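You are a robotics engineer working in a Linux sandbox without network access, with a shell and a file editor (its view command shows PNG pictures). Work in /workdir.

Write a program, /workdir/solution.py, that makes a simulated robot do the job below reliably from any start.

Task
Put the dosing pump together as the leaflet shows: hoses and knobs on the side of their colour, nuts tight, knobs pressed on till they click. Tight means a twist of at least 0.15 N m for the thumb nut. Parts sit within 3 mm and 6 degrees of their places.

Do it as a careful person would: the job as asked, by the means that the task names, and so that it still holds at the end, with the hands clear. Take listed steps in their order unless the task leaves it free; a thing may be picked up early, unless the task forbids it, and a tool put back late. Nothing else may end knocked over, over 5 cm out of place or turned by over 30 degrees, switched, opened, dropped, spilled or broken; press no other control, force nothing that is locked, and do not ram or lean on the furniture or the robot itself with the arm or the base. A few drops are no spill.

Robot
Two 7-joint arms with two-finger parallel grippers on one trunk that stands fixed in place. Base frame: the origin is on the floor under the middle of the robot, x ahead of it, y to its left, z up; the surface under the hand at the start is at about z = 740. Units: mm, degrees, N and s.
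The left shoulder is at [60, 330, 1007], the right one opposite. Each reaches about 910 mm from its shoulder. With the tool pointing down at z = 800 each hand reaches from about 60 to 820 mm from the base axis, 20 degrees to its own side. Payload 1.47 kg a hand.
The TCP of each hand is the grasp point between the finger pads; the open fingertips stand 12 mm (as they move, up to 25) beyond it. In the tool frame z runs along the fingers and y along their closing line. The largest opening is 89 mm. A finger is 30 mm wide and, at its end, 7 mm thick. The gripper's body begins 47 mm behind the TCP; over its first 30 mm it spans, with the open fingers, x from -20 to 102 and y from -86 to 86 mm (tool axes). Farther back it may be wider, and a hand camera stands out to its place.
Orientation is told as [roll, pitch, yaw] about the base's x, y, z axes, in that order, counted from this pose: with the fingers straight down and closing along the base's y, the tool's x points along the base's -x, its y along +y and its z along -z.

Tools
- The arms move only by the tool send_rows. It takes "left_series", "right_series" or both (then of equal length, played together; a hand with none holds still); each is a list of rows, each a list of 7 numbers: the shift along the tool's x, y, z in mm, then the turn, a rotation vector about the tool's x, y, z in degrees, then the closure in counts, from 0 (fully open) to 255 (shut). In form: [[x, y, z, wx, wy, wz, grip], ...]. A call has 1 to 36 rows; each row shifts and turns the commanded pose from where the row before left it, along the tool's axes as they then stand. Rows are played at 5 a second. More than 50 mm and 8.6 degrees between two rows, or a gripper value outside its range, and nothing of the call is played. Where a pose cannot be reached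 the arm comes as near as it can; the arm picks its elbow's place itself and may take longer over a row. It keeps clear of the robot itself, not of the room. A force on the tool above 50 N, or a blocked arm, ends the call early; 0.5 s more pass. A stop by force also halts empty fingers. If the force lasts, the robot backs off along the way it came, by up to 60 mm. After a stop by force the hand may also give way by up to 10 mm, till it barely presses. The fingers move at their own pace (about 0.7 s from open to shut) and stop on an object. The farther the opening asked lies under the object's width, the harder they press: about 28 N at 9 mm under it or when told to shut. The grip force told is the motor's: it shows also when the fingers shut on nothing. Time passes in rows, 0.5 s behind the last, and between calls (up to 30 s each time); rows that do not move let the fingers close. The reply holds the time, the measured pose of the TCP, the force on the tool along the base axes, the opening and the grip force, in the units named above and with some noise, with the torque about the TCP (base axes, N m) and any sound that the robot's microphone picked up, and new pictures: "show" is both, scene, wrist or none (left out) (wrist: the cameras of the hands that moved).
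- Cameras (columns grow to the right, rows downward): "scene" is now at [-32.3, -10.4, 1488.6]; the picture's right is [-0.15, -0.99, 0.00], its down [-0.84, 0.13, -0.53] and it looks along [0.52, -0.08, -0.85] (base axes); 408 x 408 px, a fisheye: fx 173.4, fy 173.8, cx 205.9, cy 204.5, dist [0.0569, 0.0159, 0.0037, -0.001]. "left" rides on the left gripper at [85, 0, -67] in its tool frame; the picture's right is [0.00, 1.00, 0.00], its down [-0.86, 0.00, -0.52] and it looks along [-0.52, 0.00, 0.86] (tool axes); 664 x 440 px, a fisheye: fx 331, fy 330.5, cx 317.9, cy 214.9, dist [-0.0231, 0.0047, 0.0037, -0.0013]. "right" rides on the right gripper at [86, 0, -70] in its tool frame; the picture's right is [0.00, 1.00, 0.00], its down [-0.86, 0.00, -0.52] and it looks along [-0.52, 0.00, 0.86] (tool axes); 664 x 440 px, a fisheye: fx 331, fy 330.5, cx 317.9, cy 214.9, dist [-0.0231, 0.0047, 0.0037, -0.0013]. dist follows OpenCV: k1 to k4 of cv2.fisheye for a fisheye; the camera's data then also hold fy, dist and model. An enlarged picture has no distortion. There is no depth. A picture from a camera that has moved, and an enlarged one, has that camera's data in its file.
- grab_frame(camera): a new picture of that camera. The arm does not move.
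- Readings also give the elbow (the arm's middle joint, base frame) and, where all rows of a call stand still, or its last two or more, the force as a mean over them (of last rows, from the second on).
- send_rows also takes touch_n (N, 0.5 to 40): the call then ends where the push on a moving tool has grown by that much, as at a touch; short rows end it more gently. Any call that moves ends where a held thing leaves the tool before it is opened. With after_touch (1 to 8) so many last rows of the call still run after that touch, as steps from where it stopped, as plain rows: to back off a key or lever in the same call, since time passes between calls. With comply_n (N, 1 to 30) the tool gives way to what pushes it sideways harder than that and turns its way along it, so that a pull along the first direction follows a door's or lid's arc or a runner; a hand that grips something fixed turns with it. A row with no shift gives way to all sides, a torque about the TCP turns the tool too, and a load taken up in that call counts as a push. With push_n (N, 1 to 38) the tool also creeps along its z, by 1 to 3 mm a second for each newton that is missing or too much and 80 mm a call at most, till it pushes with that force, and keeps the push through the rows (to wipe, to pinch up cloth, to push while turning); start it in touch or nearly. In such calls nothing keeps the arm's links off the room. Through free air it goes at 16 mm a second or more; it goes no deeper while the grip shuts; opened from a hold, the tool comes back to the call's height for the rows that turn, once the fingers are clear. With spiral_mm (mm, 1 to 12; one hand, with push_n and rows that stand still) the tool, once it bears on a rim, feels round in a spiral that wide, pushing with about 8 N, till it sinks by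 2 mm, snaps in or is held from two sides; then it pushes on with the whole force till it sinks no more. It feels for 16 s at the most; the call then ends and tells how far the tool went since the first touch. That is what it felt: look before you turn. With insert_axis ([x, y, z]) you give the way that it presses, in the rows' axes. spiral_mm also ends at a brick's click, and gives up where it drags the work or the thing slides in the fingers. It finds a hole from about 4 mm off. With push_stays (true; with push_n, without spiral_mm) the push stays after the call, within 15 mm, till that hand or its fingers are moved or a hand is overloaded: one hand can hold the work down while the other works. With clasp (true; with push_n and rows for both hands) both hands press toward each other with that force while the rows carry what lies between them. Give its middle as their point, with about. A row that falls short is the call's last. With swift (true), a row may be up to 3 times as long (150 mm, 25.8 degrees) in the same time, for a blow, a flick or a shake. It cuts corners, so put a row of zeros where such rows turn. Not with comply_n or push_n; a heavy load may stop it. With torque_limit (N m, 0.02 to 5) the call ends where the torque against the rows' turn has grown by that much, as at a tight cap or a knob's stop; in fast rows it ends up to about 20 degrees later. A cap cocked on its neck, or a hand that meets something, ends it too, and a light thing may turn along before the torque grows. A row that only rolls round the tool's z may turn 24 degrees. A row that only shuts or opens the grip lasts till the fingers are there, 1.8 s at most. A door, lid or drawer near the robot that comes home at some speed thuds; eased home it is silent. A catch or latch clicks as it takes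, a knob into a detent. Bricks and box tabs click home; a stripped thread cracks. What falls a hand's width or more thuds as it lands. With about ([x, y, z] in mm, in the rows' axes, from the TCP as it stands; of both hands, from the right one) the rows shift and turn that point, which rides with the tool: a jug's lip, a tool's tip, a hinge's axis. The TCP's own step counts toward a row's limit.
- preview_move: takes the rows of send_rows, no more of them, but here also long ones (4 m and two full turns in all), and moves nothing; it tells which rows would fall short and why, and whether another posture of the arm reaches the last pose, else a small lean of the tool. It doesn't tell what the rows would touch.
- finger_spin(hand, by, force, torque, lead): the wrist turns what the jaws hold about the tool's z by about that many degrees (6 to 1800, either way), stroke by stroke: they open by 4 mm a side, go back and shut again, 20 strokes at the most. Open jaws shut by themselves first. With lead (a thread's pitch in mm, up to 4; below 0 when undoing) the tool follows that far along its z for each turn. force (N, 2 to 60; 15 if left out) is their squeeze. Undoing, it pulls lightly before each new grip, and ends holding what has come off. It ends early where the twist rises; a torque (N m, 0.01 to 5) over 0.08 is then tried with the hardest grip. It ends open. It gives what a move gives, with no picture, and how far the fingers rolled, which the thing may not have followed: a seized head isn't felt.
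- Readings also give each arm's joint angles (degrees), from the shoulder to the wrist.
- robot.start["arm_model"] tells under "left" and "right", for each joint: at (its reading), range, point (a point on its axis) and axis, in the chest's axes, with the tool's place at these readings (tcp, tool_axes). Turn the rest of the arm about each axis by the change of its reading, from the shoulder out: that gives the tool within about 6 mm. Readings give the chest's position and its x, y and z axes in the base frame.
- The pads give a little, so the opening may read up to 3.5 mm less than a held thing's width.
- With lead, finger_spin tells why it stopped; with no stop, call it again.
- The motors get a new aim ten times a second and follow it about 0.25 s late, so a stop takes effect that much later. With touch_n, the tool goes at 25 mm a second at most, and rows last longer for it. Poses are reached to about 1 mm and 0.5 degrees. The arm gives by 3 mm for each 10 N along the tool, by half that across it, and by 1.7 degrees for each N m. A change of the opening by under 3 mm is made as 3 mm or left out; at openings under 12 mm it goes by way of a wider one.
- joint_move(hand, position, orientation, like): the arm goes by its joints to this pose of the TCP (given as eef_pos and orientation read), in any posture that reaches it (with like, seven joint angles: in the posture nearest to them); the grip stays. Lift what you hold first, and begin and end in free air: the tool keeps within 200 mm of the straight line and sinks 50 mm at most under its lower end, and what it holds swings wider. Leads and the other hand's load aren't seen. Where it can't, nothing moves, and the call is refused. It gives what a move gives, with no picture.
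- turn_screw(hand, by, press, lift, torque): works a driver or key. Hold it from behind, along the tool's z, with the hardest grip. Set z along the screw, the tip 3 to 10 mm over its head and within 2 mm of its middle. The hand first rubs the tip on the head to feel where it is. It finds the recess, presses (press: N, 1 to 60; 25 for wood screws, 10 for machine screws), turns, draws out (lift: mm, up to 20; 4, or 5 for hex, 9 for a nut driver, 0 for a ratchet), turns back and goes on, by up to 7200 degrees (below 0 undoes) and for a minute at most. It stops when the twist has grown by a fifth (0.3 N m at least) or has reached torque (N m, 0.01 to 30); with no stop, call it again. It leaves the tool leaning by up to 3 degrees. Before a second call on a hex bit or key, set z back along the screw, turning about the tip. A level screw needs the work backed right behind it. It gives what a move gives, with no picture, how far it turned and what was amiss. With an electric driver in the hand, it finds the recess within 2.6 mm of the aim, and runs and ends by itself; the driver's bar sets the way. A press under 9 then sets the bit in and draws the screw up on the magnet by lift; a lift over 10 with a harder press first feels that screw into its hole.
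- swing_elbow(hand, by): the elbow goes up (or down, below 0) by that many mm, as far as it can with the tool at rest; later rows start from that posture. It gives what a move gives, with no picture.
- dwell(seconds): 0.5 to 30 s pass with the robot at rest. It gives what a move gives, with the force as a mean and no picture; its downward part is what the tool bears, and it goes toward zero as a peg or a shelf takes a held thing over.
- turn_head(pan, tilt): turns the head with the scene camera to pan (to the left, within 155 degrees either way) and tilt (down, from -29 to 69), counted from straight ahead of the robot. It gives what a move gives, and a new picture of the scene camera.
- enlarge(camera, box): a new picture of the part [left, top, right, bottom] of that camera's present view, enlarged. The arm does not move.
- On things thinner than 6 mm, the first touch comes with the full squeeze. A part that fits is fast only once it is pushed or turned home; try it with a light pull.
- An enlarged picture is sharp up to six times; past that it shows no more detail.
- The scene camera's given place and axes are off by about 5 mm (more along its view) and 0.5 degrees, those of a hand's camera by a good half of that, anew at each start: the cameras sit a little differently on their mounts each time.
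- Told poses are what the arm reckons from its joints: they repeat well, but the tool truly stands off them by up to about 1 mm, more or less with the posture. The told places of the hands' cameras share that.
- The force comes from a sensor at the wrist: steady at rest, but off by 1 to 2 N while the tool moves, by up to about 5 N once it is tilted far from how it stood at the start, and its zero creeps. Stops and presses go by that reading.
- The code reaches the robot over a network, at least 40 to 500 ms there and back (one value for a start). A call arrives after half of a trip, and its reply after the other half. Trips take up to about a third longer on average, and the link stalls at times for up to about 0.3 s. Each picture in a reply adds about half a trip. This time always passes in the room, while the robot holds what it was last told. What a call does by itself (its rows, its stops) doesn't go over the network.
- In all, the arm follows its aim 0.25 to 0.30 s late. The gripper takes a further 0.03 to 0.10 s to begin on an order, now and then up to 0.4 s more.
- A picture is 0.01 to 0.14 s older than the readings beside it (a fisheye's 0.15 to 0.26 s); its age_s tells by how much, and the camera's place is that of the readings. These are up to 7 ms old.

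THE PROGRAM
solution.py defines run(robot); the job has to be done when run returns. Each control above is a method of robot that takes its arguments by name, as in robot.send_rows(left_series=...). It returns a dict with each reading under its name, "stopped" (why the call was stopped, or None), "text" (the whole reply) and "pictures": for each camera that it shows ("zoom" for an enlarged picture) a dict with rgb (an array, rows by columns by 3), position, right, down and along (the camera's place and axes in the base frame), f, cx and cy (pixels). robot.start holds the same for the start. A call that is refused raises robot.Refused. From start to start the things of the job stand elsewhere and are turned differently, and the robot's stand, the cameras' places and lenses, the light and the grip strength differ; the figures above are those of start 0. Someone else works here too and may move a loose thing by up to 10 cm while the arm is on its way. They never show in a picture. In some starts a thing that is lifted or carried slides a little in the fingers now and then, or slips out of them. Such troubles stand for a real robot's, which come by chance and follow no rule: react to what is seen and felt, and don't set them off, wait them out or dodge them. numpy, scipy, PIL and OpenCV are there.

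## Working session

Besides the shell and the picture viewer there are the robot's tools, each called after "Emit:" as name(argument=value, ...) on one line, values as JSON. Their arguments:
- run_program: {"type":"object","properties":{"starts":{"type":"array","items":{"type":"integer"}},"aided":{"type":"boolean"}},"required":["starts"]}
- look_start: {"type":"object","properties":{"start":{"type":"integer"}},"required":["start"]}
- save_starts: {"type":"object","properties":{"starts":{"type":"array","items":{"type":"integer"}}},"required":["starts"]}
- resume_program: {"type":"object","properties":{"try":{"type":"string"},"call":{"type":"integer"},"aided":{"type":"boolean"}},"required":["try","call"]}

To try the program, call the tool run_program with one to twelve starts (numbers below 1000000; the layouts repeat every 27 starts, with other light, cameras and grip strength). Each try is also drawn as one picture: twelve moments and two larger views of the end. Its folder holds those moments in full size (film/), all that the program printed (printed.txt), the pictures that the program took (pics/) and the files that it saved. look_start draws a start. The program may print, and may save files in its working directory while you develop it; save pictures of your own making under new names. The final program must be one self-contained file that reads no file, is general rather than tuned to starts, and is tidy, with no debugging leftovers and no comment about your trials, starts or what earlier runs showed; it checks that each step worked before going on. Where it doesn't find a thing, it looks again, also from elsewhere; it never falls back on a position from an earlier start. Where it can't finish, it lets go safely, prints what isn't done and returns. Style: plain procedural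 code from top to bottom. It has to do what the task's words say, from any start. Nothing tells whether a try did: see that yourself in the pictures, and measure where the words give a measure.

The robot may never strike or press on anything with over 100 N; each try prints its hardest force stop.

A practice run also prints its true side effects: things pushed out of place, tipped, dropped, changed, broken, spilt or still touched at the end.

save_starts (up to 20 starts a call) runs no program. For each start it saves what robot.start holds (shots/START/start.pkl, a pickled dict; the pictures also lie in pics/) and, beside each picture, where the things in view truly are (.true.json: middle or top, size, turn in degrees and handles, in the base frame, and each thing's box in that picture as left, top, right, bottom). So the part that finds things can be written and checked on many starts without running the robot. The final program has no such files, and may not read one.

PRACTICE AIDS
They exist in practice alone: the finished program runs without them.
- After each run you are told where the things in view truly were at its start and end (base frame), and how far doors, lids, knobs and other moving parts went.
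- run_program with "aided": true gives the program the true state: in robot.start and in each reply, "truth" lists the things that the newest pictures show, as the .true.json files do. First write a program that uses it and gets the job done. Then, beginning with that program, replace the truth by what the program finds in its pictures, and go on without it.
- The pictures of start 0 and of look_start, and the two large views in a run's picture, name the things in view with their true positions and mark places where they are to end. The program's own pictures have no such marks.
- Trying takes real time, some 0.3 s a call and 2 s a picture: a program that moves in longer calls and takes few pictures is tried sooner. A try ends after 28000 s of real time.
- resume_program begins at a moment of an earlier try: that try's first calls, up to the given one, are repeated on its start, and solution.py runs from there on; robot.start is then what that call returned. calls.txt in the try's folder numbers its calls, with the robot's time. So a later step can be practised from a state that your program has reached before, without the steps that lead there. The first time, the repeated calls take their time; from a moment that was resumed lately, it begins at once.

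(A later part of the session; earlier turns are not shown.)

```bash
cd /workdir; cat src/a_head.py src/b_shapes.py src/c_motion.py
```

```text
"""Assembles the twin dosing pump: rotors, rollers, hoses, covers, thumb nuts, knobs.

Poses are 4 x 4 matrices in the base frame (mm). A part's frame has its origin in the middle of
its underside; the pump's frame has its origin in the middle of its deck, with x toward the blue
side and y toward the pump heads. Things are spotted by their colours and then measured by fitting
the outline of their shape to enlarged pictures of the hand cameras.
"""
from collections import namedtuple
from contextlib import suppress
from itertools import islice, product
from types import SimpleNamespace

import cv2
import numpy as np
from scipy.ndimage import gaussian_filter1d, map_coordinates
from scipy.optimize import linear_sum_assignment
from scipy.spatial.transform import Rotation

HANDS = ("left", "right")
TABLE = 740.0
TRAY = TABLE + 4
DECK = TABLE + 52
LOOK_Z = 900.0
TRAVEL_Z = 935.0
HOVER = 15.0
SECOND_LOOK = 30.0
DETOUR = 100.0
MAX_STRETCH = 640.0
MAX_TWIST = 160.0
NUT_TORQUE = 0.22
FINGERS_DOWN = np.diag([-1.0, 1.0, -1.0, 1.0])

job = SimpleNamespace()


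class Trouble(Exception):
    """The job cannot go on; the text says why."""


class Lost(Trouble):
    """A part is not where it should be."""


# ---------------------------------------------------------------- poses

def shift(x=0.0, y=0.0, z=0.0):
    pose = np.eye(4)
    pose[:3, 3] = x, y, z
    return pose


def turn(x=0.0, y=0.0, z=0.0):
    pose = np.eye(4)
    pose[:3, :3] = cv2.Rodrigues(np.radians([x, y, z]))[0]
    return pose


def slide(angle, length):
    return shift(length * np.cos(np.radians(angle)), length * np.sin(np.radians(angle)))


def nudge(six):
    return shift(*six[:3]) @ turn(*six[3:])


def inverse(pose):
    return np.linalg.inv(pose)


def apply(pose, points):
    return np.asarray(points, float) @ pose[:3, :3].T + pose[:3, 3]


def rotvec(pose):
    return Rotation.from_matrix(pose[:3, :3]).as_rotvec(degrees=True)


def heading(vector):
    return np.degrees(np.arctan2(vector[1], vector[0]))


def apart(pose, other):
    """The level distance between two poses."""
    return float(np.linalg.norm(pose[:2, 3] - other[:2, 3]))


def level(pose):
    """The upright pose at the same place and with the same heading."""
    return shift(*pose[:3, 3]) @ turn(z=heading(pose[:3, 0]))


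def raised(pose, by):
    return shift(z=by) @ pose


def at_height(pose, z):
    return raised(pose, z - pose[2, 3])


# ---------------------------------------------------------------- shapes
# A shape is a list of convex solids: (corners, colour, layer). A solid hides the outline of
# those on its own or a lower layer; one without a colour only hides.

SIDE = {"yellow": -1, "blue": 1}
HEAD = {colour: shift(60 * side, 30, 0) for colour, side in SIDE.items()}
SOCKET = {colour: shift(60 * side, -10, 0) for colour, side in SIDE.items()}
KNOB_SHAFT = {colour: shift(27 * side, -62, 0) for colour, side in SIDE.items()}

# The parts, in the leaflet's order. width: between the pads; tip: the fingertips' height on the part;
# entry: how far above its seat it comes near other things; rest: how far above its seat it rests
# before it is made fast; spins: turns that leave it the same; the others: how the hand may stand on it.
ALL_ROUND = range(0, 360, 20)
Kind = namedtuple("Kind", "width tip entry rest spins headings tilts asides")
KINDS = {"rotor": Kind(18, 5, 52, 0, (0, 180), (0, 180), (0, 10, 20), (0, -6, 6)),
         "roller": Kind(15, 8.5, 40, 0, ALL_ROUND, (0, 180), (0,), (-8.5,)),
         "hose": Kind(12, 8, 20, 0, (0,), (0, 90, 180, 270), (0, 8, 16), (0,)),
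         "cover": Kind(20, 31.5, 25, 0, (0,), ALL_ROUND, (0, 8, 16), (0,)),
         "nut": Kind(24, 2, 10, 5.7, ALL_ROUND, range(0, 360, 40), (0,), (0, -5, 5)),
         "knob": Kind(22, 3, 11, 0.5, ALL_ROUND, range(0, 360, 40), (0, 10, 20), (0, -5, 5))}
ROUND = ("roller", "nut", "knob")
# Large parts come first, so that their details are not taken for small parts.
STOCK = (("cover", [None] * 2), ("hose", SIDE), ("rotor", [None] * 2), ("knob", SIDE), ("nut", [None] * 2),
         ("roller", [None] * 4))


def box(x0, x1, y0, y1, z0, z1):
    return np.array([[x, y, z] for x in (x0, x1) for y in (y0, y1) for z in (z0, z1)], float)


def lathe(profile, x=0.0, y=0.0, sides=40):
    a = np.arange(sides) * 2 * np.pi / sides
    return np.vstack([np.c_[x + r * np.cos(a), y + r * np.sin(a), np.full(sides, z)] for r, z in profile])


def horseshoe(radius, legs, z, count=17):
    """Points along a half circle on the +y side, with straight legs toward -y."""
    a = np.linspace(0, np.pi, count)
    arc = np.c_[radius * np.cos(a), radius * np.sin(a)]
    return np.c_[np.vstack([[radius, -legs], arc, [-radius, -legs]]), np.full(count + 2, z)]


def wall(inner, outer, legs, z0, z1, colour):
    rims = np.stack([horseshoe(r, legs, z) for r in (inner, outer) for z in (z0, z1)], 1)
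    return [(np.vstack(pair), colour, 0) for pair in zip(rims, rims[1:])]


def tube(path, radius, colour):
    a = np.arange(12)[:, None] * np.pi / 6
    across = np.cross(np.gradient(path, axis=0), [0, 0, 1])
    across /= np.linalg.norm(across, axis=1)[:, None]
    rims = path[:, None] + radius * (np.cos(a) * across[:, None] + np.sin(a) * [0, 0, 1])
    return [(np.vstack(pair), colour, 0) for pair in zip(rims, rims[1:])]


def placed(shape, pose):
    return [(apply(pose, corners), colour, layer) for corners, colour, layer in shape]


def opaque(shape):
    return [solid for solid in shape if solid[1] != "clear"]


def crisp(shape):
    """The shape without the outlines that are too faint on the pump."""
    return [(corners, None if colour == "beige" else colour, layer) for corners, colour, layer in opaque(shape)]


def as_hider(shape, layer):
    return [(corners, None, layer) for corners, _, _ in opaque(shape)]


def corners_of(shape, pose):
    return apply(pose, np.vstack([solid[0] for solid in shape]))


def pump_shape():
    shape = []
    for colour, side in SIDE.items():
        frame = [box(-34.4, 34.4, y, y + 1.8, 0, 5.7) for y in (-8.4, 6.6)]
        frame += [box(x, x + 1.8, -8.4, 8.4, 0, 5.7) for x in (-34.4, 32.6)]
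        shaft = [(box(-3, 3, -6, 6, 0, 18), None, 1), (lathe([(2.8, 18), (2.8, 43)], sides=16), None, 1),
                 (lathe([(2.8, 43), (2.8, 51), (1.8, 52)], sides=16), "edge", 3)]
        shape += placed([(corners, colour, 0) for corners in frame], SOCKET[colour])
        shape += placed(wall(32.1, 35, 29.8, 0, 9.5, "dark") + shaft, HEAD[colour])
        shape += placed([(lathe([(3, 0), (3, 9.8), (2, 10.8)], sides=16), "edge", 1)], KNOB_SHAFT[colour])
        shape.append((box(48 * side, 106 * side, -72, -56, 0, 0), colour, 0))
    return shape


def part_shape(kind, colour):
    if kind == "rotor":
        shape = [(lathe([(21.5, 0), (21.5, 3)], sides=64), "red", 0), (box(-6, 6, -9, 9, 3, 23.8), "red", 0),
                 (box(-3.4, 3.4, -6.4, 6.4, 23.8, 23.8), "dark", 1)]
        for x in (-14, 14):
            shape += [(lathe([(2.5, 3), (2.5, 17)], x, sides=12), None, 0),
                      (lathe([(2.5, 17), (1.5, 18)], x, sides=20), "steel", 1)]
        return shape
    if kind == "roller":
        body = lathe([(7.25, 0), (7.5, 0.25), (7.5, 17.5), (7, 18)])
        return [(body, "white", 0), (lathe([(2.95, 16.85)]), "dark", 1)]
    if kind == "hose":
        block = np.vstack([box(-32, 32, -6, 6, 1, 23), box(-31, 31, -5, 5, 0, 24)])
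        barb = [(lathe([(3, 6), (3, 14)], sides=12), None, 0),
                (lathe([(1.5, 12), (3, 14.6), (3, 18)], sides=16), colour, 0)]
        barbs = placed(barb, shift(-27, 0, 10.5) @ turn(x=90)) + placed(barb, shift(27, 0, 10.5) @ turn(x=90))
        end = np.array([[27, 6, 10.5], [27, 8.7, 10.5]])
        path = np.vstack([end, horseshoe(27, 17.4, 4.3) + [0, 40, 0], end[::-1] * [-1, 1, 1]])
        return [(block, colour, 0)] + barbs + tube(path, 4.2, "beige")
    if kind == "cover":
        plate = np.vstack([horseshoe(38.9, 29, z, 33) for z in (28.7, 29.3)])
        boss = lathe([(10, 29.5), (10, 41.6), (9.6, 42)])
        return [(plate, "clear", 0), (boss, "black", 1), (lathe([(3.75, 41.6)]), "dark", 2)]
    if kind == "nut":
        body = lathe([(11.4, 0), (12, 0.6), (12, 12.3), (11.4, 12.9)])
        return [(body, "black", 0), (lathe([(3.3, 12.4)]), "dark", 1)]
    return [(lathe([(9.5, 0), (10.5, 1), (10.5, 16.4), (8.9, 18)]), colour, 0)]


def finger_length(opening):
    """How far the fingertips stand beyond the TCP."""
    return float(np.interp(opening, [0, 20, 30, 47, 68, 89], [24.8, 25.0, 24.6, 23.2, 19.4, 12.2]))


def finger_shape(opening):
    tip, half = finger_length(opening), opening / 2
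    shape = [(box(-20, 32, -45, 45, -70, -47), None, 9)]
    for side in (-1, 1):
        pad = box(-15.5, 15.5, half * side, (half + 8) * side, tip - 30, tip)
        root = box(-15.5, 15.5, half * side, (half + 22) * side, tip - 60, tip - 30)
        shape.append((np.vstack([pad, root]), None, 9))
    return shape


def patch(x0, x1, y0, y1, z, step=1.5):
    return np.array([[x, y, z] for x in np.arange(x0, x1 + 0.1, step) for y in np.arange(y0, y1 + 0.1, step)])


def ring(inner, outer, z):
    points = patch(-outer, outer, -outer, outer, z)
    radius = np.hypot(points[:, 0], points[:, 1])
    return points[(inner <= radius) & (radius <= outer)]


def border(corners, step=3.0):
    """Points along the closed line through the corners."""
    sides = zip(corners, np.roll(corners, -1, 0))
    return np.vstack([np.linspace(a, b, int(np.linalg.norm(b - a) / step) + 1, endpoint=False) for a, b in sides])


def rectangle(x, y, z):
    return border(np.array([[x, y, z], [-x, y, z], [-x, -y, z], [x, -y, z]], float))


def tops(shape):
    """Points along the upper rims of the solids."""
    rims = [cv2.convexHull(corners[:, :2].astype(np.float32))[:, 0] for corners, _, _ in shape]
    return np.vstack([border(np.c_[rim, np.full(len(rim), solid[0][:, 2].max())]) for rim, solid in zip(rims, shape)])


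def marks(kind, colour):
    """What a thing looks like from above: (colour, weight, points that should or should not show it)."""
    if kind == "pump":
        labels = [(hue, 0.3, patch(-26, 26, -5, 5, 0) + [77 * side, -64, 0]) for hue, side in SIDE.items()]
        frames = [(hue, 0.4, apply(SOCKET[hue], rectangle(33, 7, 5))) for hue in SIDE]
        return labels + frames + [(hue, -0.3, rectangle(45, 70, 0) + [-60 * side, 0, 0]) for hue, side in SIDE.items()]
    if kind == "tray":
        return [("brown", 1, rectangle(122, 112, 4)), ("brown", -1, rectangle(138, 128, 4))]
    if kind == "rotor":
        pins = np.vstack([ring(0, 1.5, 18) + [x, 0, 0] for x in (-14, 14)])
        return [("red", 1, ring(10, 19, 3)), ("red", -1, ring(26, 30, 3)), ("red", -0.3, pins), ("white", 0.2, pins)]
    if kind == "roller":
        return [("white", 1, ring(4.5, 6.5, 18)), ("white", -1, ring(14, 17, 9))]
    if kind == "hose":
        return [(colour, 0.7, patch(-30, 30, -3, 3, 24)), (colour, -1, rectangle(42, 22, 12)),
                ("beige", 0.4, border(horseshoe(27, 30, 6)) + [0, 40, 0])]
    if kind == "cover":
        inside, outside = border(horseshoe(35, 25, 29)), border(horseshoe(46, 35, 20))
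        return [("black", 0.5, ring(5, 8, 42)), ("black", -0.5, ring(22, 25, 36)), ("clear", 0.7, inside),
                ("clear", -0.7, outside), ("brown", -0.4, inside), ("brown", 0.4, outside)]
    if kind == "nut":
        return [("black", 1, ring(5, 10, 13)), ("black", -1.5, ring(17, 20, 6))]
    return [(colour, 1, ring(0, 8, 18)), (colour, -3, ring(18, 21, 9))]


PUMP = pump_shape()
PUMP_BODY = [(box(-115, 115, -80, 80, TABLE - DECK, 0), None, 0)]
PUMP_TOPS = np.vstack([tops(PUMP_BODY), tops(PUMP) * [1, 1, 0] + [0, 0, 30]])
TRAY_BODY = [(box(-130, 130, -120, 120, 0, 9), None, 0)]
STUDS = [(apply(head, lathe([(3, 18), (3, 52)], sides=12)), None, 8) for head in HEAD.values()]


# ---------------------------------------------------------------- moving

def call(tool, **arguments):
    reply = getattr(job.robot, tool)(**arguments)
    if "left_eef_pos" in reply:
        job.reply = reply
    job.heard += [row for row in reply["text"].splitlines() if row.startswith("heard")]
    return reply


def reading(hand, name):
    return np.array(job.reply[f"{hand}_{name}"], float)


def tool_pose(hand):
    pose = shift(*reading(hand, "eef_pos"))
    pose[:3, :3] = Rotation.from_euler("xyz", reading(hand, "orientation"), degrees=True).as_matrix()
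    return pose @ FINGERS_DOWN @ job.drift[hand]


def arm_figures(hand, pose):
    """The distance from the shoulder to the wrist, and the last joint's angle, at this tool pose."""
    x, y, z = (job.shoulder[hand] - pose[:3, 3]) @ pose[:3, :3] + [0, 0, 247]
    return np.hypot(np.hypot(x, y) - 76, z), heading([-x, -y])


def reaches(hand, pose):
    stretch, twist = arm_figures(hand, pose)
    return 230 < stretch < MAX_STRETCH and abs(twist) < MAX_TWIST


def within_reach(hand, pose):
    """The pose, drawn toward the shoulder as far as it takes to reach it."""
    inward = job.shoulder[hand][:2] - pose[:2, 3]
    while arm_figures(hand, pose)[0] > MAX_STRETCH:
        pose = shift(*(3 * inward / np.linalg.norm(inward))) @ pose
    return pose


def outward_pose(hand, place, twist=0.0):
    """The tool pointing down at the place, its camera on the side away from the shoulder."""
    return shift(*place) @ turn(z=heading(np.array(place) - job.shoulder[hand]) + 180 + twist) @ FINGERS_DOWN


def plain_posture(hand, pose):
    """Joint angles for the pose with the elbow upright."""
    wrist = apply(pose, [0, 0, -247]) - job.shoulder[hand]
    out, up = np.hypot(*wrist[:2]) - 76, wrist[2]
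    span = min(np.hypot(out, up), 645)
    upper, fore = 297.7, 351.2
    at_shoulder = np.degrees(np.arccos((upper ** 2 + span ** 2 - fore ** 2) / (2 * upper * span)))
    at_elbow = np.degrees(np.arccos((upper ** 2 + fore ** 2 - span ** 2) / (2 * upper * fore)))
    second = heading([up, out]) - at_shoulder - 10.2
    fourth = 202.9 - at_elbow
    mirror = 1 if hand == "right" else -1
    last = -mirror * arm_figures(hand, pose)[1]
    return [float(angle) for angle in (mirror * heading(wrist), second, 0, fourth, 0, 180 - second - fourth, last)]


def send(hand, rows, **options):
    rows = [[float(value) for value in row] + [job.closure[hand]] for row in rows]
    return call("send_rows", **{f"{hand}_series": rows}, **options)


def line(hand, pose, step=30.0, settle=0, **options):
    """Moves the tool straight to the pose, by `step` mm a row; tells whether it got there unstopped."""
    start, goal = (end @ inverse(job.drift[hand]) for end in (job.aim[hand], pose))
    change = inverse(start) @ goal
    way, spin = change[:3, 3], rotvec(change)
    count = int(np.ceil(max(np.linalg.norm(way) / step, np.linalg.norm(spin) / 8, 1)))
    rows = [[*(way @ turn(*spin * i / count)[:3, :3] / count), *spin / count] for i in range(count)]
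    rows += [[0] * 6] * settle
    for first in range(0, len(rows), 36):
        reply = send(hand, rows[first:first + 36], **options)
        if reply["stopped"]:
            done = apply(inverse(start), reading(hand, "eef_pos")) @ way / max(way @ way, 1e-9)
            on_line = start @ shift(*way * done) @ turn(*spin * done) @ job.drift[hand]
            job.aim[hand] = on_line if "row's line" in reply["text"] else tool_pose(hand)
            return False
    job.aim[hand] = pose
    return True


def take_bearings(hand):
    """Lets the next move start from where the fingertips are, rather than from where they were sent."""
    job.aim[hand] = shift(*apply(tool_pose(hand) - job.aim[hand], [0, 0, 30])) @ job.aim[hand]


def home_in(hand, pose, step):
    """Moves through free air to the pose, and then makes up for what the arm fell short."""
    line(hand, pose, step, settle=1)
    take_bearings(hand)
    line(hand, pose)


def rise(hand):
    """Takes the tool up to the height at which it travels."""
    for _ in range(2):
        if job.aim[hand][2, 3] < TRAVEL_Z - 15:
            line(hand, within_reach(hand, at_height(job.aim[hand], TRAVEL_Z)))


def jump(hand, pose):
    """Moves through free air by the joints, into the plain posture."""
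    pose = within_reach(hand, pose)
    told = pose @ inverse(job.drift[hand]) @ FINGERS_DOWN
    angles = Rotation.from_matrix(told[:3, :3]).as_euler("xyz", degrees=True)
    try:
        reply = call("joint_move", hand=hand, position=told[:3, 3].tolist(), orientation=angles.tolist(),
                     like=plain_posture(hand, pose))
        job.aim[hand] = tool_pose(hand) if reply["stopped"] else pose
    except job.robot.Refused:
        line(hand, pose)


def park(hand):
    if not job.parked[hand]:
        rise(hand)
        jump(hand, outward_pose(hand, job.shoulder[hand] + [300, 170 if hand == "left" else -170, -10]))
        job.parked[hand] = True


def take_turn(hand):
    """Gets the other arm out of the way, and this one up."""
    park("left" if hand == "right" else "right")
    job.parked[hand] = False
    rise(hand)


def set_fingers(hand, opening):
    job.closure[hand] = int(np.clip(round((88.8 - opening) / 0.3484), 0, 255))
    send(hand, [[0] * 6])
```

```bash
cd /workdir; cat src/d_vision.py src/e_find.py
```

```text
# ---------------------------------------------------------------- cameras

def camera_pose(picture):
    pose = shift(*picture["position"])
    axes = np.array([picture["right"], picture["down"], picture["along"]]).T
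    pose[:3, :3] = Rotation.from_matrix(axes).as_matrix()
    return pose


def project(lens, points):
    """The pixels of points given in the camera's frame."""
    x, y, z = np.moveaxis(points, -1, 0)
    if "dist" not in lens:
        z = np.maximum(z, 1.0)
        return np.stack([lens["cx"] + lens["f"] * x / z, lens["cy"] + lens["f"] * y / z], -1)
    radius = np.maximum(np.hypot(x, y), 1e-9)
    angle = np.arctan2(radius, z)
    scale = angle * np.polyval([*lens["dist"][::-1], 1], angle ** 2) / radius
    return np.stack([lens["cx"] + lens["f"] * scale * x, lens["cy"] + lens["fy"] * scale * y], -1)


def eye(view):
    return view.told @ job.mount_error[view.camera]


def white_balance(rgb):
    """The gains that take the colour cast out of a picture which shows mostly the grey table."""
    smooth = cv2.GaussianBlur(rgb, (0, 0), 2) + 1
    return np.median(smooth[..., 1:2] / smooth, axis=(0, 1))


def enlarge(camera, frame):
    """A view of this part of the camera's picture. A camera's first view sets its white balance."""
    picture = call("enlarge", camera=camera, box=[int(edge) for edge in frame])["pictures"]["zoom"]
    rgb = picture["rgb"].astype(np.float32)
    if camera not in job.balance:
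        job.balance[camera] = white_balance(rgb)
    view = SimpleNamespace(camera=camera, lens=picture, told=camera_pose(picture), rgb=rgb * job.balance[camera],
                           planes={}, hiders=[])
    if camera in HANDS:
        # The arm's reading of the tool strays with the posture from the place that its camera tells.
        view.tool = view.told @ inverse(job.mount[camera])
        stray = inverse(tool_pose(camera)) @ view.tool
        job.drift[camera], job.aim[camera] = job.drift[camera] @ stray, job.aim[camera] @ stray
        view.hiders = placed(finger_shape(float(reading(camera, "opening"))), view.tool)
    return view


def zoom(camera, points, margin=8.0):
    """An enlarged view that takes in the points."""
    lens = job.lens[camera]
    pose = tool_pose(camera) @ job.mount[camera] if camera in HANDS else camera_pose(lens)
    seen = apply(inverse(pose @ job.mount_error[camera]), points)
    pixels = project(lens, seen)
    height, width = lens["rgb"].shape[:2]
    half = np.ptp(pixels, axis=0).max() / 2 + margin * lens["f"] / np.linalg.norm(seen, axis=1).min()
    half = int(np.clip(half, width / 12, height / 2))
    x, y = np.clip((pixels.min(0) + pixels.max(0)) / 2, half, [width - half, height - half]).astype(int)
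    return enlarge(camera, [x - half, y - half, x + half, y + half])


def overview(hand, place, twist=0.0):
    """A wide view from high above the place."""
    take_turn(hand)
    tool = outward_pose(hand, place[:3, 3], twist) @ turn(y=21)
    jump(hand, shift(*(at_height(place, TABLE + 380) - tool @ job.mount[hand])[:3, 3]) @ tool)
    set_fingers(hand, 0 if job.held else 88)
    height, width = job.lens[hand]["rgb"].shape[:2]
    view = enlarge(hand, [(width - height) / 2, 0, (width + height) / 2, height])
    view.rgb *= white_balance(view.rgb)
    return view


# ---------------------------------------------------------------- spotting things by their colours

SPOT_ANGLES = {"pump": range(0, 360, 5), "tray": range(0, 180, 3), "rotor": range(0, 180, 10),
               "hose": range(0, 360, 6), "cover": range(0, 360, 10)}


def ramp(values, low, high):
    return np.clip((values - low) / (high - low), 0, 1)


def above_surroundings(values, step, radius):
    """By how much each value exceeds the median round it, which is taken in 256 steps."""
    middle = np.median(values)
    steps = np.clip((values - middle) / step + 128.5, 0, 255).astype(np.uint8)
    return values - middle - (cv2.medianBlur(steps, 2 * int(radius) + 1) - 128.0) * step


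def colour_maps(view, middle, axis, z):
    """For a grid of places at height z: how much each of them shows each colour (0 to 1)."""
    x, y = np.meshgrid(middle[0] + axis, middle[1] + axis, indexing="ij")
    seen = apply(inverse(eye(view)), np.dstack([x, y, np.full_like(x, z)]))
    pixels = project(view.lens, seen).astype(np.float32)
    cell = axis[1] - axis[0]
    smooth = cv2.GaussianBlur(view.rgb, (0, 0), 0.35 * cell * view.lens["f"] / max(np.median(seen[..., 2]), 50))
    beyond = np.median(smooth[::8, ::8], axis=(0, 1)).tolist()
    red, green, blue = cv2.split(np.log(cv2.remap(smooth, pixels, None, cv2.INTER_LINEAR, borderValue=beyond) + 4))
    redness, blueness = red - green, blue - green
    light = above_surroundings((red + green + blue) / 3, 0.025, 45 / cell)
    tint = above_surroundings(blue - red, 0.008, 70 / cell)
    grey = 1 - ramp(np.hypot(redness, blueness), 0.12, 0.25)
    maps = {"red": ramp(redness, 0.45, 0.8), "yellow": ramp(-blueness, 0.45, 0.75), "blue": ramp(blueness, 0.15, 0.4)}
    maps["brown"] = ramp(redness - blueness, 0.15, 0.3) * (1 - maps["yellow"]) * (1 - maps["red"])
    maps["beige"] = ramp(-blueness - redness, 0.04, 0.14) * (1 - maps["yellow"])
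    maps["clear"] = ramp(tint, 0.02, 0.09)
    maps["white"] = grey * ramp(light, 0.15, 0.45)
    maps["black"] = grey * ramp(-light, 0.1, 0.35)
    return maps


def spot(view, kind, colour, around, radius):
    """The best places for a thing within `radius` of a pose and at its height: [(score, pose)]."""
    cell = 3.0 if kind in ("pump", "tray") else 1.5
    looks, angles = marks(kind, colour), SPOT_ANGLES.get(kind, [0])
    size = int(max(np.linalg.norm(points[:, :2], axis=1).max() for _, _, points in looks) / cell) + 1
    axis = np.arange(-int(radius / cell) - size, int(radius / cell) + size + 1) * cell
    maps = {z: colour_maps(view, around[:2, 3], axis, around[2, 3] + z) for z in {look[2][0, 2] for look in looks}}
    scores = np.zeros((len(angles), len(axis), len(axis)), np.float32)
    for score, angle in zip(scores, angles):
        for hue, weight, points in looks:
            kernel = np.zeros((2 * size + 1, 2 * size + 1), np.float32)
            cells = np.round(apply(turn(z=angle), points)[:, :2] / cell).astype(int) + size
            np.add.at(kernel, tuple(cells.T), weight / len(points))
            score += cv2.filter2D(maps[points[0, 2]][hue].astype(np.float32), -1, kernel)
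    best, found = scores.max(0), []
    best[np.hypot(axis[:, None], axis) > radius] = 0
    while best.max() > 0.35 and len(found) < 8:
        i, j = np.unravel_index(best.argmax(), best.shape)
        pose = shift(*around[:3, 3]) @ shift(axis[i], axis[j]) @ turn(z=angles[scores[:, i, j].argmax()])
        found.append((float(best[i, j]), pose))
        best[np.hypot(axis[:, None] - axis[i], axis - axis[j]) < 0.8 * size * cell] = 0
    return found


# ---------------------------------------------------------------- fitting outlines

def colour_plane(view, colour):
    """A picture in which things of this colour are bright."""
    if colour not in view.planes:
        red, green, blue = cv2.split(cv2.GaussianBlur(view.rgb, (0, 0), 1.0))
        grey = (red + green + blue) / 3
        view.planes[colour] = {
            "blue": blue - red, "yellow": red - blue, "red": red - 2 * green, "steel": blue - 0.6 * red,
            "white": blue, "dark": -grey, "edge": grey, "clear": blue - red, "beige": green - 0.7 * blue,
            "black": -grey - 2 * np.abs(red - blue)}[colour]
    return view.planes[colour]


def outline(view, shape, pose, gap=5.0):
    """Points on the visible outline: in the shape's frame, with their outward normals in the picture."""
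    to_camera = inverse(eye(view))
    hulls = []
    for corners, colour, layer in placed(shape, to_camera @ pose) + placed(view.hiders, to_camera):
        if corners[:, 2].min() < 5:
            continue
        pixels = project(view.lens, corners)
        order = cv2.convexHull(pixels.astype(np.float32), returnPoints=False)[:, 0]
        sides = np.roll(pixels[order], -1, 0) - pixels[order]
        lengths = np.linalg.norm(sides, axis=1) + 1e-9
        normals = sides[:, ::-1] * [1, -1] / lengths[:, None]
        hulls.append((corners[order], pixels[order], lengths, normals, colour, layer))
    size = np.array(view.rgb.shape[1::-1])
    found = []
    for index, (corners, pixels, lengths, normals, colour, layer) in enumerate(hulls):
        if colour is None:
            continue
        ends = np.r_[0, np.cumsum(lengths)]
        along = np.arange(gap / 2, ends[-1], gap)
        side = np.searchsorted(ends, along, "right") - 1
        share = ((along - ends[side]) / lengths[side])[:, None]
        points = corners[side] * (1 - share) + np.roll(corners, -1, 0)[side] * share
        outside = project(view.lens, points) + 3 * normals[side]
        keep = np.all((outside > 10) & (outside < size - 10), axis=1)
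        for other, (_, rim, _, facing, _, its_layer) in enumerate(hulls):
            if other != index and its_layer >= layer and keep.any():
                keep &= (outside @ facing.T - (rim * facing).sum(1)).max(1) > (0.5 if its_layer < 9 else 4)
        if keep.any():
            found.append((apply(inverse(to_camera @ pose), points[keep]), normals[side][keep], colour))
    return found


def edge_offsets(view, colour, pixels, normals, span):
    """How far along each normal the strongest edge of the colour lies (NaN where there is none)."""
    steps = np.arange(-span - 1, span + 1.01, 0.5)
    places = pixels[:, None] + steps[:, None] * normals[:, None]
    profile = map_coordinates(colour_plane(view, colour), [places[..., 1], places[..., 0]], order=1, mode="nearest")
    slope = -2 * gaussian_filter1d(profile, 1.5, axis=1, order=1, mode="nearest")
    if colour == "edge":
        slope = np.abs(slope)
    best = slope[:, 1:-1].argmax(1) + 1
    before, peak, after = (slope[np.arange(len(best)), best + i] for i in (-1, 0, 1))
    offsets = steps[best] + np.clip((before - after) / np.minimum(before - 2 * peak + after, -1e-6), -2, 2) / 4
    return np.where((peak > 1.0) & (np.abs(offsets) < span), offsets, np.nan)


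def match_edges(view, shape, pose, reach):
    """Outline points, their normals, and the pixels of the edges found within `reach` mm of them."""
    to_camera = inverse(eye(view)) @ pose
    matches = [(np.zeros((0, 3)), np.zeros((0, 2)), np.zeros((0, 2)))]
    for points, normals, colour in outline(view, shape, pose):
        seen = apply(to_camera, points)
        pixels = project(view.lens, seen)
        span = max(3.0, round(max(reach, 0.6) * view.lens["f"] / seen[:, 2].mean()))
        matches.append((points, normals, pixels + edge_offsets(view, colour, pixels, normals, span)[:, None] * normals))
    return [np.concatenate(column) for column in zip(*matches)]


def misses(view, matches, pose):
    points, normals, edges = matches
    pixels = project(view.lens, apply(inverse(eye(view)) @ pose, points))
    return ((pixels - edges) * normals).sum(1)


def robust_solve(errors, values, spread, softness):
    """Gauss-Newton with a Cauchy loss; `spread` is how far each value may be expected from zero."""
    free = np.flatnonzero(spread)
    for _ in range(4):
        now = errors(values)
        valid = np.isfinite(now)
        slopes = np.array([errors(values + 1e-3 * np.eye(len(values))[i]) - now for i in free]).T[valid] / 1e-3
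        weighted = slopes.T / (1 + (now[valid] / softness) ** 2)
        prior = 1 / spread[free] ** 2
        gradient = weighted @ now[valid] + prior * values[free]
        values[free] -= np.linalg.solve(weighted @ slopes + np.diag(prior), gradient)
    return values


def fit(view, shape, guess, spread, reach=3.0, frame=np.eye(4), heights=(0,)):
    """The pose near `guess` at which the shape's outline lies on the picture's edges, and the share
    of the outline that does. `spread` (mm, degrees) is along the axes of `guess @ frame`. The search
    begins at each of the heights; a later one has to do clearly better than the first."""
    def pose_at(values):
        return guess @ frame @ nudge(values[:6]) @ inverse(frame)

    scale = view.lens["f"] / np.linalg.norm(guess[:3, 3] - view.told[:3, 3])
    best, to_beat = (guess, 0.0), 0.0
    for height in heights:
        # The seventh value lets blur and light make the thing look a little larger or smaller.
        values = np.array([0.0, 0, height, 0, 0, 0, 0])
        for part in (1, 0.6, 0.3, 0.15, 0):
            matches = match_edges(view, shape, pose_at(values), reach * part)
            noise = 0.1 * scale * np.sqrt(len(matches[0]) / 30 + 1)
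            values = robust_solve(lambda v: (misses(view, matches, pose_at(v)) + v[6] * scale) / noise,
                                  values, np.array([*spread, 0.12]), (0.6 + 4 * part) / noise)
        hits = np.abs(misses(view, matches, pose_at(values))) < max(1.2, 0.35 * scale)
        share = float(hits.sum() / max(len(hits), 30))
        if share > to_beat:
            best, to_beat = (pose_at(values), share), share + 0.15 * (height == heights[0])
    return best
# ---------------------------------------------------------------- finding and measuring

def nearer_hand(place):
    return min(HANDS, key=lambda hand: np.linalg.norm(job.shoulder[hand] - place[:3, 3]))


def encloses(shape, pose, place, margin=0.0):
    """Whether the shape, seen from above, takes in the place."""
    rim = cv2.convexHull(corners_of(shape, pose)[:, :2].astype(np.float32))
    return cv2.pointPolygonTest(rim, place[:2, 3].tolist(), True) > -margin


def floor_at(place):
    if encloses(PUMP_BODY, job.pump, place):
        return DECK
    return TRAY if any(encloses(TRAY_BODY, tray, place) for tray in job.trays) else TABLE


def find_pump():
    """Looks for the pump with the head."""
    for pan, y in ((0, 0), (25, 250), (-25, -250)):
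        job.lens["scene"] = call("turn_head", pan=pan, tilt=45)["pictures"]["scene"]
        view = zoom("scene", box(400, 900, y - 190, y + 190, TABLE, DECK))
        for score, pose in spot(view, "pump", None, shift(620, y, DECK), 330)[:1]:
            if score > 0.7:
                job.pump = pose
                return
    raise Trouble("the pump was not found")


def spot_pump(hand, radius):
    """Looks for the pump from above, near where it was."""
    for twist in (0, 50, -50):
        view = overview(hand, job.pump, twist)
        for score, pose in spot(view, "pump", None, at_height(job.pump, DECK), radius)[:1]:
            pose, share = fit(view, pump_with_parts(), pose, [6, 6, 2, 0.3, 0.3, 3], 6)
            note("spot pump", score, share, pose[:3, 3].round(1))
            if score > 0.45 and share > 0.4:
                job.pump = at_height(level(pose), DECK)
                return
    raise Trouble("the pump was lost from sight")


def calibrate(hand):
    """Finds how the hand's camera really sits, from views of the pump with the hand turned."""
    middle = within_reach(hand, outward_pose(hand, [*job.pump[:2, 3], LOOK_Z]))[:3, 3]
    inward = (job.shoulder[hand] - middle) * [1, 1, 0]
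    tools, pumps = [], []
    for back, twist in ((0, -120), (0, 0), (0, 120), (60, 40), (40, -60), (40, 80)):
        jump(hand, outward_pose(hand, middle + back * inward / np.linalg.norm(inward), twist))
        call("dwell", seconds=0.5)
        view = zoom(hand, corners_of(PUMP, job.pump))
        pump, _ = fit(view, PUMP, job.pump, [5, 5, 5, 0.3, 0.3, 2], 8)
        pump, share = fit(view, PUMP, pump, [5, 5, 5, 1, 1, 2], 1)
        if share > 0.5:
            tools.append(view.tool)
            pumps.append(pump)
        if len(tools) == 4:
            break
    if len(tools) < 3:
        raise Trouble(f"the {hand} camera does not show the pump clearly")

    def errors(values):
        offs = [inverse(job.pump @ nudge(values[6:])) @ tool @ nudge(values[:6]) @ inverse(tool) @ pump
                for tool, pump in zip(tools, pumps)]
        return np.concatenate([np.r_[off[:3, 3] / 0.15, rotvec(off) / 0.1] for off in offs])

    values = np.zeros(12)
    for softness in (100, 3):
        values = robust_solve(errors, values, np.array([3, 3, 3, 0.3, 0.3, 0.3, 20, 20, 0.3, 0.1, 0.1, 5]), softness)
    note("calib", hand, np.round(values, 2), np.abs(errors(values)).max())
    job.mount_error[hand] = inverse(job.mount[hand]) @ nudge(values[:6]) @ job.mount[hand] @ job.mount_error[hand]
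    job.pump = level(job.pump @ nudge(values[6:] * [1, 1, 0, 0, 0, 1]))


def find_tray(hand):
    """Finds the tray on the hand's side of the pump; gives a view of it."""
    expected = shift(job.pump[0, 3] + 25, job.pump[1, 3] + (290 if hand == "left" else -290), TRAY)
    for x, twist in ((0, 0), (-80, 40), (80, -40)):
        view = overview(hand, shift(x) @ expected, twist)
        for score, pose in spot(view, "tray", None, expected, 170)[:1]:
            if score > 0.6:
                job.trays.append(pose)
                return view
    raise Trouble(f"the {hand} tray was not found")


def recognise(parts, views, least, anywhere):
    """Gives each part the likeliest place in the views, [(view, its middle)], if one scores at least so much."""
    for part in parts:
        known = [(other.shape, other.pose) for other in job.loose if other.pose is not None]
        known += [(other.shape, job.pump @ other.seat) for other in job.fitted]
        sides = [tray[1, 3] for tray in job.trays]
        found = []
        for (view, middle), z in product(views, (TRAY, DECK) if anywhere else (TRAY,)):
            for score, pose in spot(view, part.kind, part.colour, at_height(middle, z), 170):
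                floor = floor_at(pose)
                if abs(floor - z) <= (TRAY - TABLE) * anywhere and min(sides) - 130 < pose[1, 3] < max(sides) + 130:
                    score -= sum(0.12 for tool in job.failed if apart(tool, pose) < 15)
                    if score > least and not any(encloses(shape, place, pose, 2) for shape, place in known):
                        found.append((score, at_height(pose, floor)))
        if found:
            part.pose = max(found, key=lambda entry: entry[0])[1]
            part.home = part.home if part.pose[2, 3] == DECK else part.pose
            note("found", part.kind, part.colour, part.pose[:3, 3].round(), round(heading(part.pose[:3, 0])), [round(f[0], 2) for f in found])


def search(near=None):
    """Looks for the parts whose place is not known: near a place first, then all round the work,
    and then again from other sides, asking less of their looks."""
    places = [*job.trays, job.pump, *(shift(-200) @ place for place in (job.pump, *job.trays))]
    if near is not None:
        places = [near] + sorted(places, key=lambda place: apart(place, near))
    for (twist, least), place in product(((0, 0.83), (60, 0.7), (-60, 0.55)), places):
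        missing = [part for part in job.loose if part.pose is None]
        if not missing:
            return
        recognise(missing, [(overview(nearer_hand(place), place, twist), place)], least, anywhere=True)
    if any(part.pose is None for part in job.loose):
        raise Trouble("not found: " + ", ".join(part.kind for part in job.loose if part.pose is None))


def survey():
    """Finds the pump, the trays and the parts, and calibrates the hands' cameras."""
    for hand in HANDS:
        park(hand)
    find_pump()
    views = []
    for hand in HANDS:
        spot_pump(hand, 60)
        calibrate(hand)
        views.append((find_tray(hand), job.trays[-1]))
    for kind, colours in STOCK:
        for colour in colours:
            shape = part_shape(kind, colour)
            job.loose.append(SimpleNamespace(kind=kind, colour=colour, shape=shape, tops=tops(shape),
                                             pose=None, home=None, seat=None))
    recognise(job.loose, views, 0.65, anywhere=False)
    search()


def pump_with_parts():
    """The pump's shape, with what its parts hide of it."""
    hiders = [placed(as_hider(part.shape, 3 if part.kind == "nut" else 2), part.seat) for part in job.fitted]
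    return sum(hiders, PUMP)


def sight_pump(hand, seat, hiders=()):
    """Measures the pump, most exactly at the seat; tells whether it stands about where it did."""
    view = zoom(hand, corners_of(PUMP, job.pump))
    view.hiders += hiders
    pivot = seat @ shift(z=20)
    pump = at_height(job.pump, DECK)
    for reach in (2.5, 6, 2.5):
        pump, share = fit(view, pump_with_parts(), pump, [reach, reach, 0.7, 0.15, 0.15, reach / 2], reach, pivot)
        note("pump", np.round((inverse(job.pump @ seat) @ pump @ seat)[:3, 3], 2), np.round(rotvec(inverse(job.pump) @ pump), 2), share)
        if share > 0.55:
            job.pump = level(pump @ pivot) @ inverse(pivot)
            return True
    return False


def fit_loose(view, part, reach):
    def best_of(guesses, spread, reach):
        return max((fit(view, part.shape, guess, spread, reach) for guess in guesses), key=lambda entry: entry[1])

    perched = 2.0 * (floor_at(part.pose) == DECK or part.pose[2, 2] < 0.9999)
    spread = [reach, reach, perched, perched, perched, 0 if part.kind in ROUND else 4]
    pose, share = fit(view, part.shape, part.pose, spread, reach)
    if share < 0.75:
        # A strong inner edge can catch the outline a little off its place.
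        polished = best_of([slide(angle, 1) @ pose for angle in range(0, 360, 60)], spread, 0.6)
        pose, share = max((pose, share), polished, key=lambda entry: entry[1])
    if share < 0.65 and part.kind not in ROUND:
        # It may rest with one side on something.
        middle = shift(*part.tops.mean(0))
        leans = [turn(*slide(angle, 14)[:2, 3]) for angle in range(0, 360, 45)]
        guesses = [raised(part.pose, 7) @ middle @ lean @ inverse(middle) for lean in leans]
        leaning = best_of(guesses, [4, 4, 5, 6, 6, 6], 5)
        if leaning[1] > share + 0.15:
            pose, share = leaning
    return pose, share


def sight_loose(hand, part, reach):
    """Measures a loose part; tells whether it stands within about `reach` of where it did."""
    view = zoom(hand, corners_of(part.shape, part.pose), 8 + reach)
    pose, share = fit_loose(view, part, reach)
    note("loose", part.kind, reach, np.round((inverse(part.pose) @ pose)[:3, 3], 2), np.round(rotvec(inverse(part.pose) @ pose), 1), share)
    seen = share > (0.42 if floor_at(part.pose) == DECK else 0.5)
    if seen:
        part.pose = pose
    return seen


def sight_held():
    """Measures how the held part sits in the fingers; tells whether it was seen there."""
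    held, shape = job.held, job.held.part.shape
    view = zoom(held.hand, corners_of(shape, tool_pose(held.hand) @ held.pose))
    view.hiders += placed(STUDS, job.pump)
    pads = level(inverse(held.pose) @ shift(z=18))
    slides = (*np.arange(0, KINDS[held.part.kind].tip + 1 - held.part.tops[:, 2].max(), -3), 3)
    pose, share = fit(view, opaque(shape), view.tool @ held.pose, [0.5, 0.5, 3, 0, 0.7, 0], 1.5, pads, slides)
    if held.part.kind == "cover":
        pose, _ = fit(view, shape, pose, [0.2, 0.2, 0.2, 0, 0.5, 3], 2.5, pads)
    note("held", held.part.kind, np.round((inverse(view.tool @ held.pose @ pads) @ pose @ pads)[:3, 3], 1), np.round(rotvec(inverse(view.tool @ held.pose @ pads) @ pose @ pads), 1)[1:], share)
    if share > 0.4:
        held.pose = inverse(view.tool) @ pose
    return share > 0.4


def sight_seated(hand, part, seat, height):
    """Where a part that should stand `height` over its seat stands, in the seat's frame; None if it is not there."""
    goal = job.pump @ seat
    view = zoom(hand, corners_of(part.shape, raised(goal, height)), 12)
    view.hiders += placed(STUDS, job.pump)
    if part.kind == "hose":
        view.hiders += placed([(box(-34.4, 34.4, -8.4, 8.4, 0, 5.7), None, 0)], goal)
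    spread = [0.4, 0.4, 1.5, 0, 0, 2 if part.kind in ("rotor", "hose") else 0]
    pose, share = fit(view, crisp(part.shape), raised(goal, height), spread, 1.5, heights=(0, 4, 8))
    note("seated", part.kind, height, np.round((inverse(goal) @ pose)[:3, 3], 1), np.round(rotvec(inverse(goal) @ pose), 1)[2], share)
    return inverse(goal) @ pose if share > 0.46 else None
```

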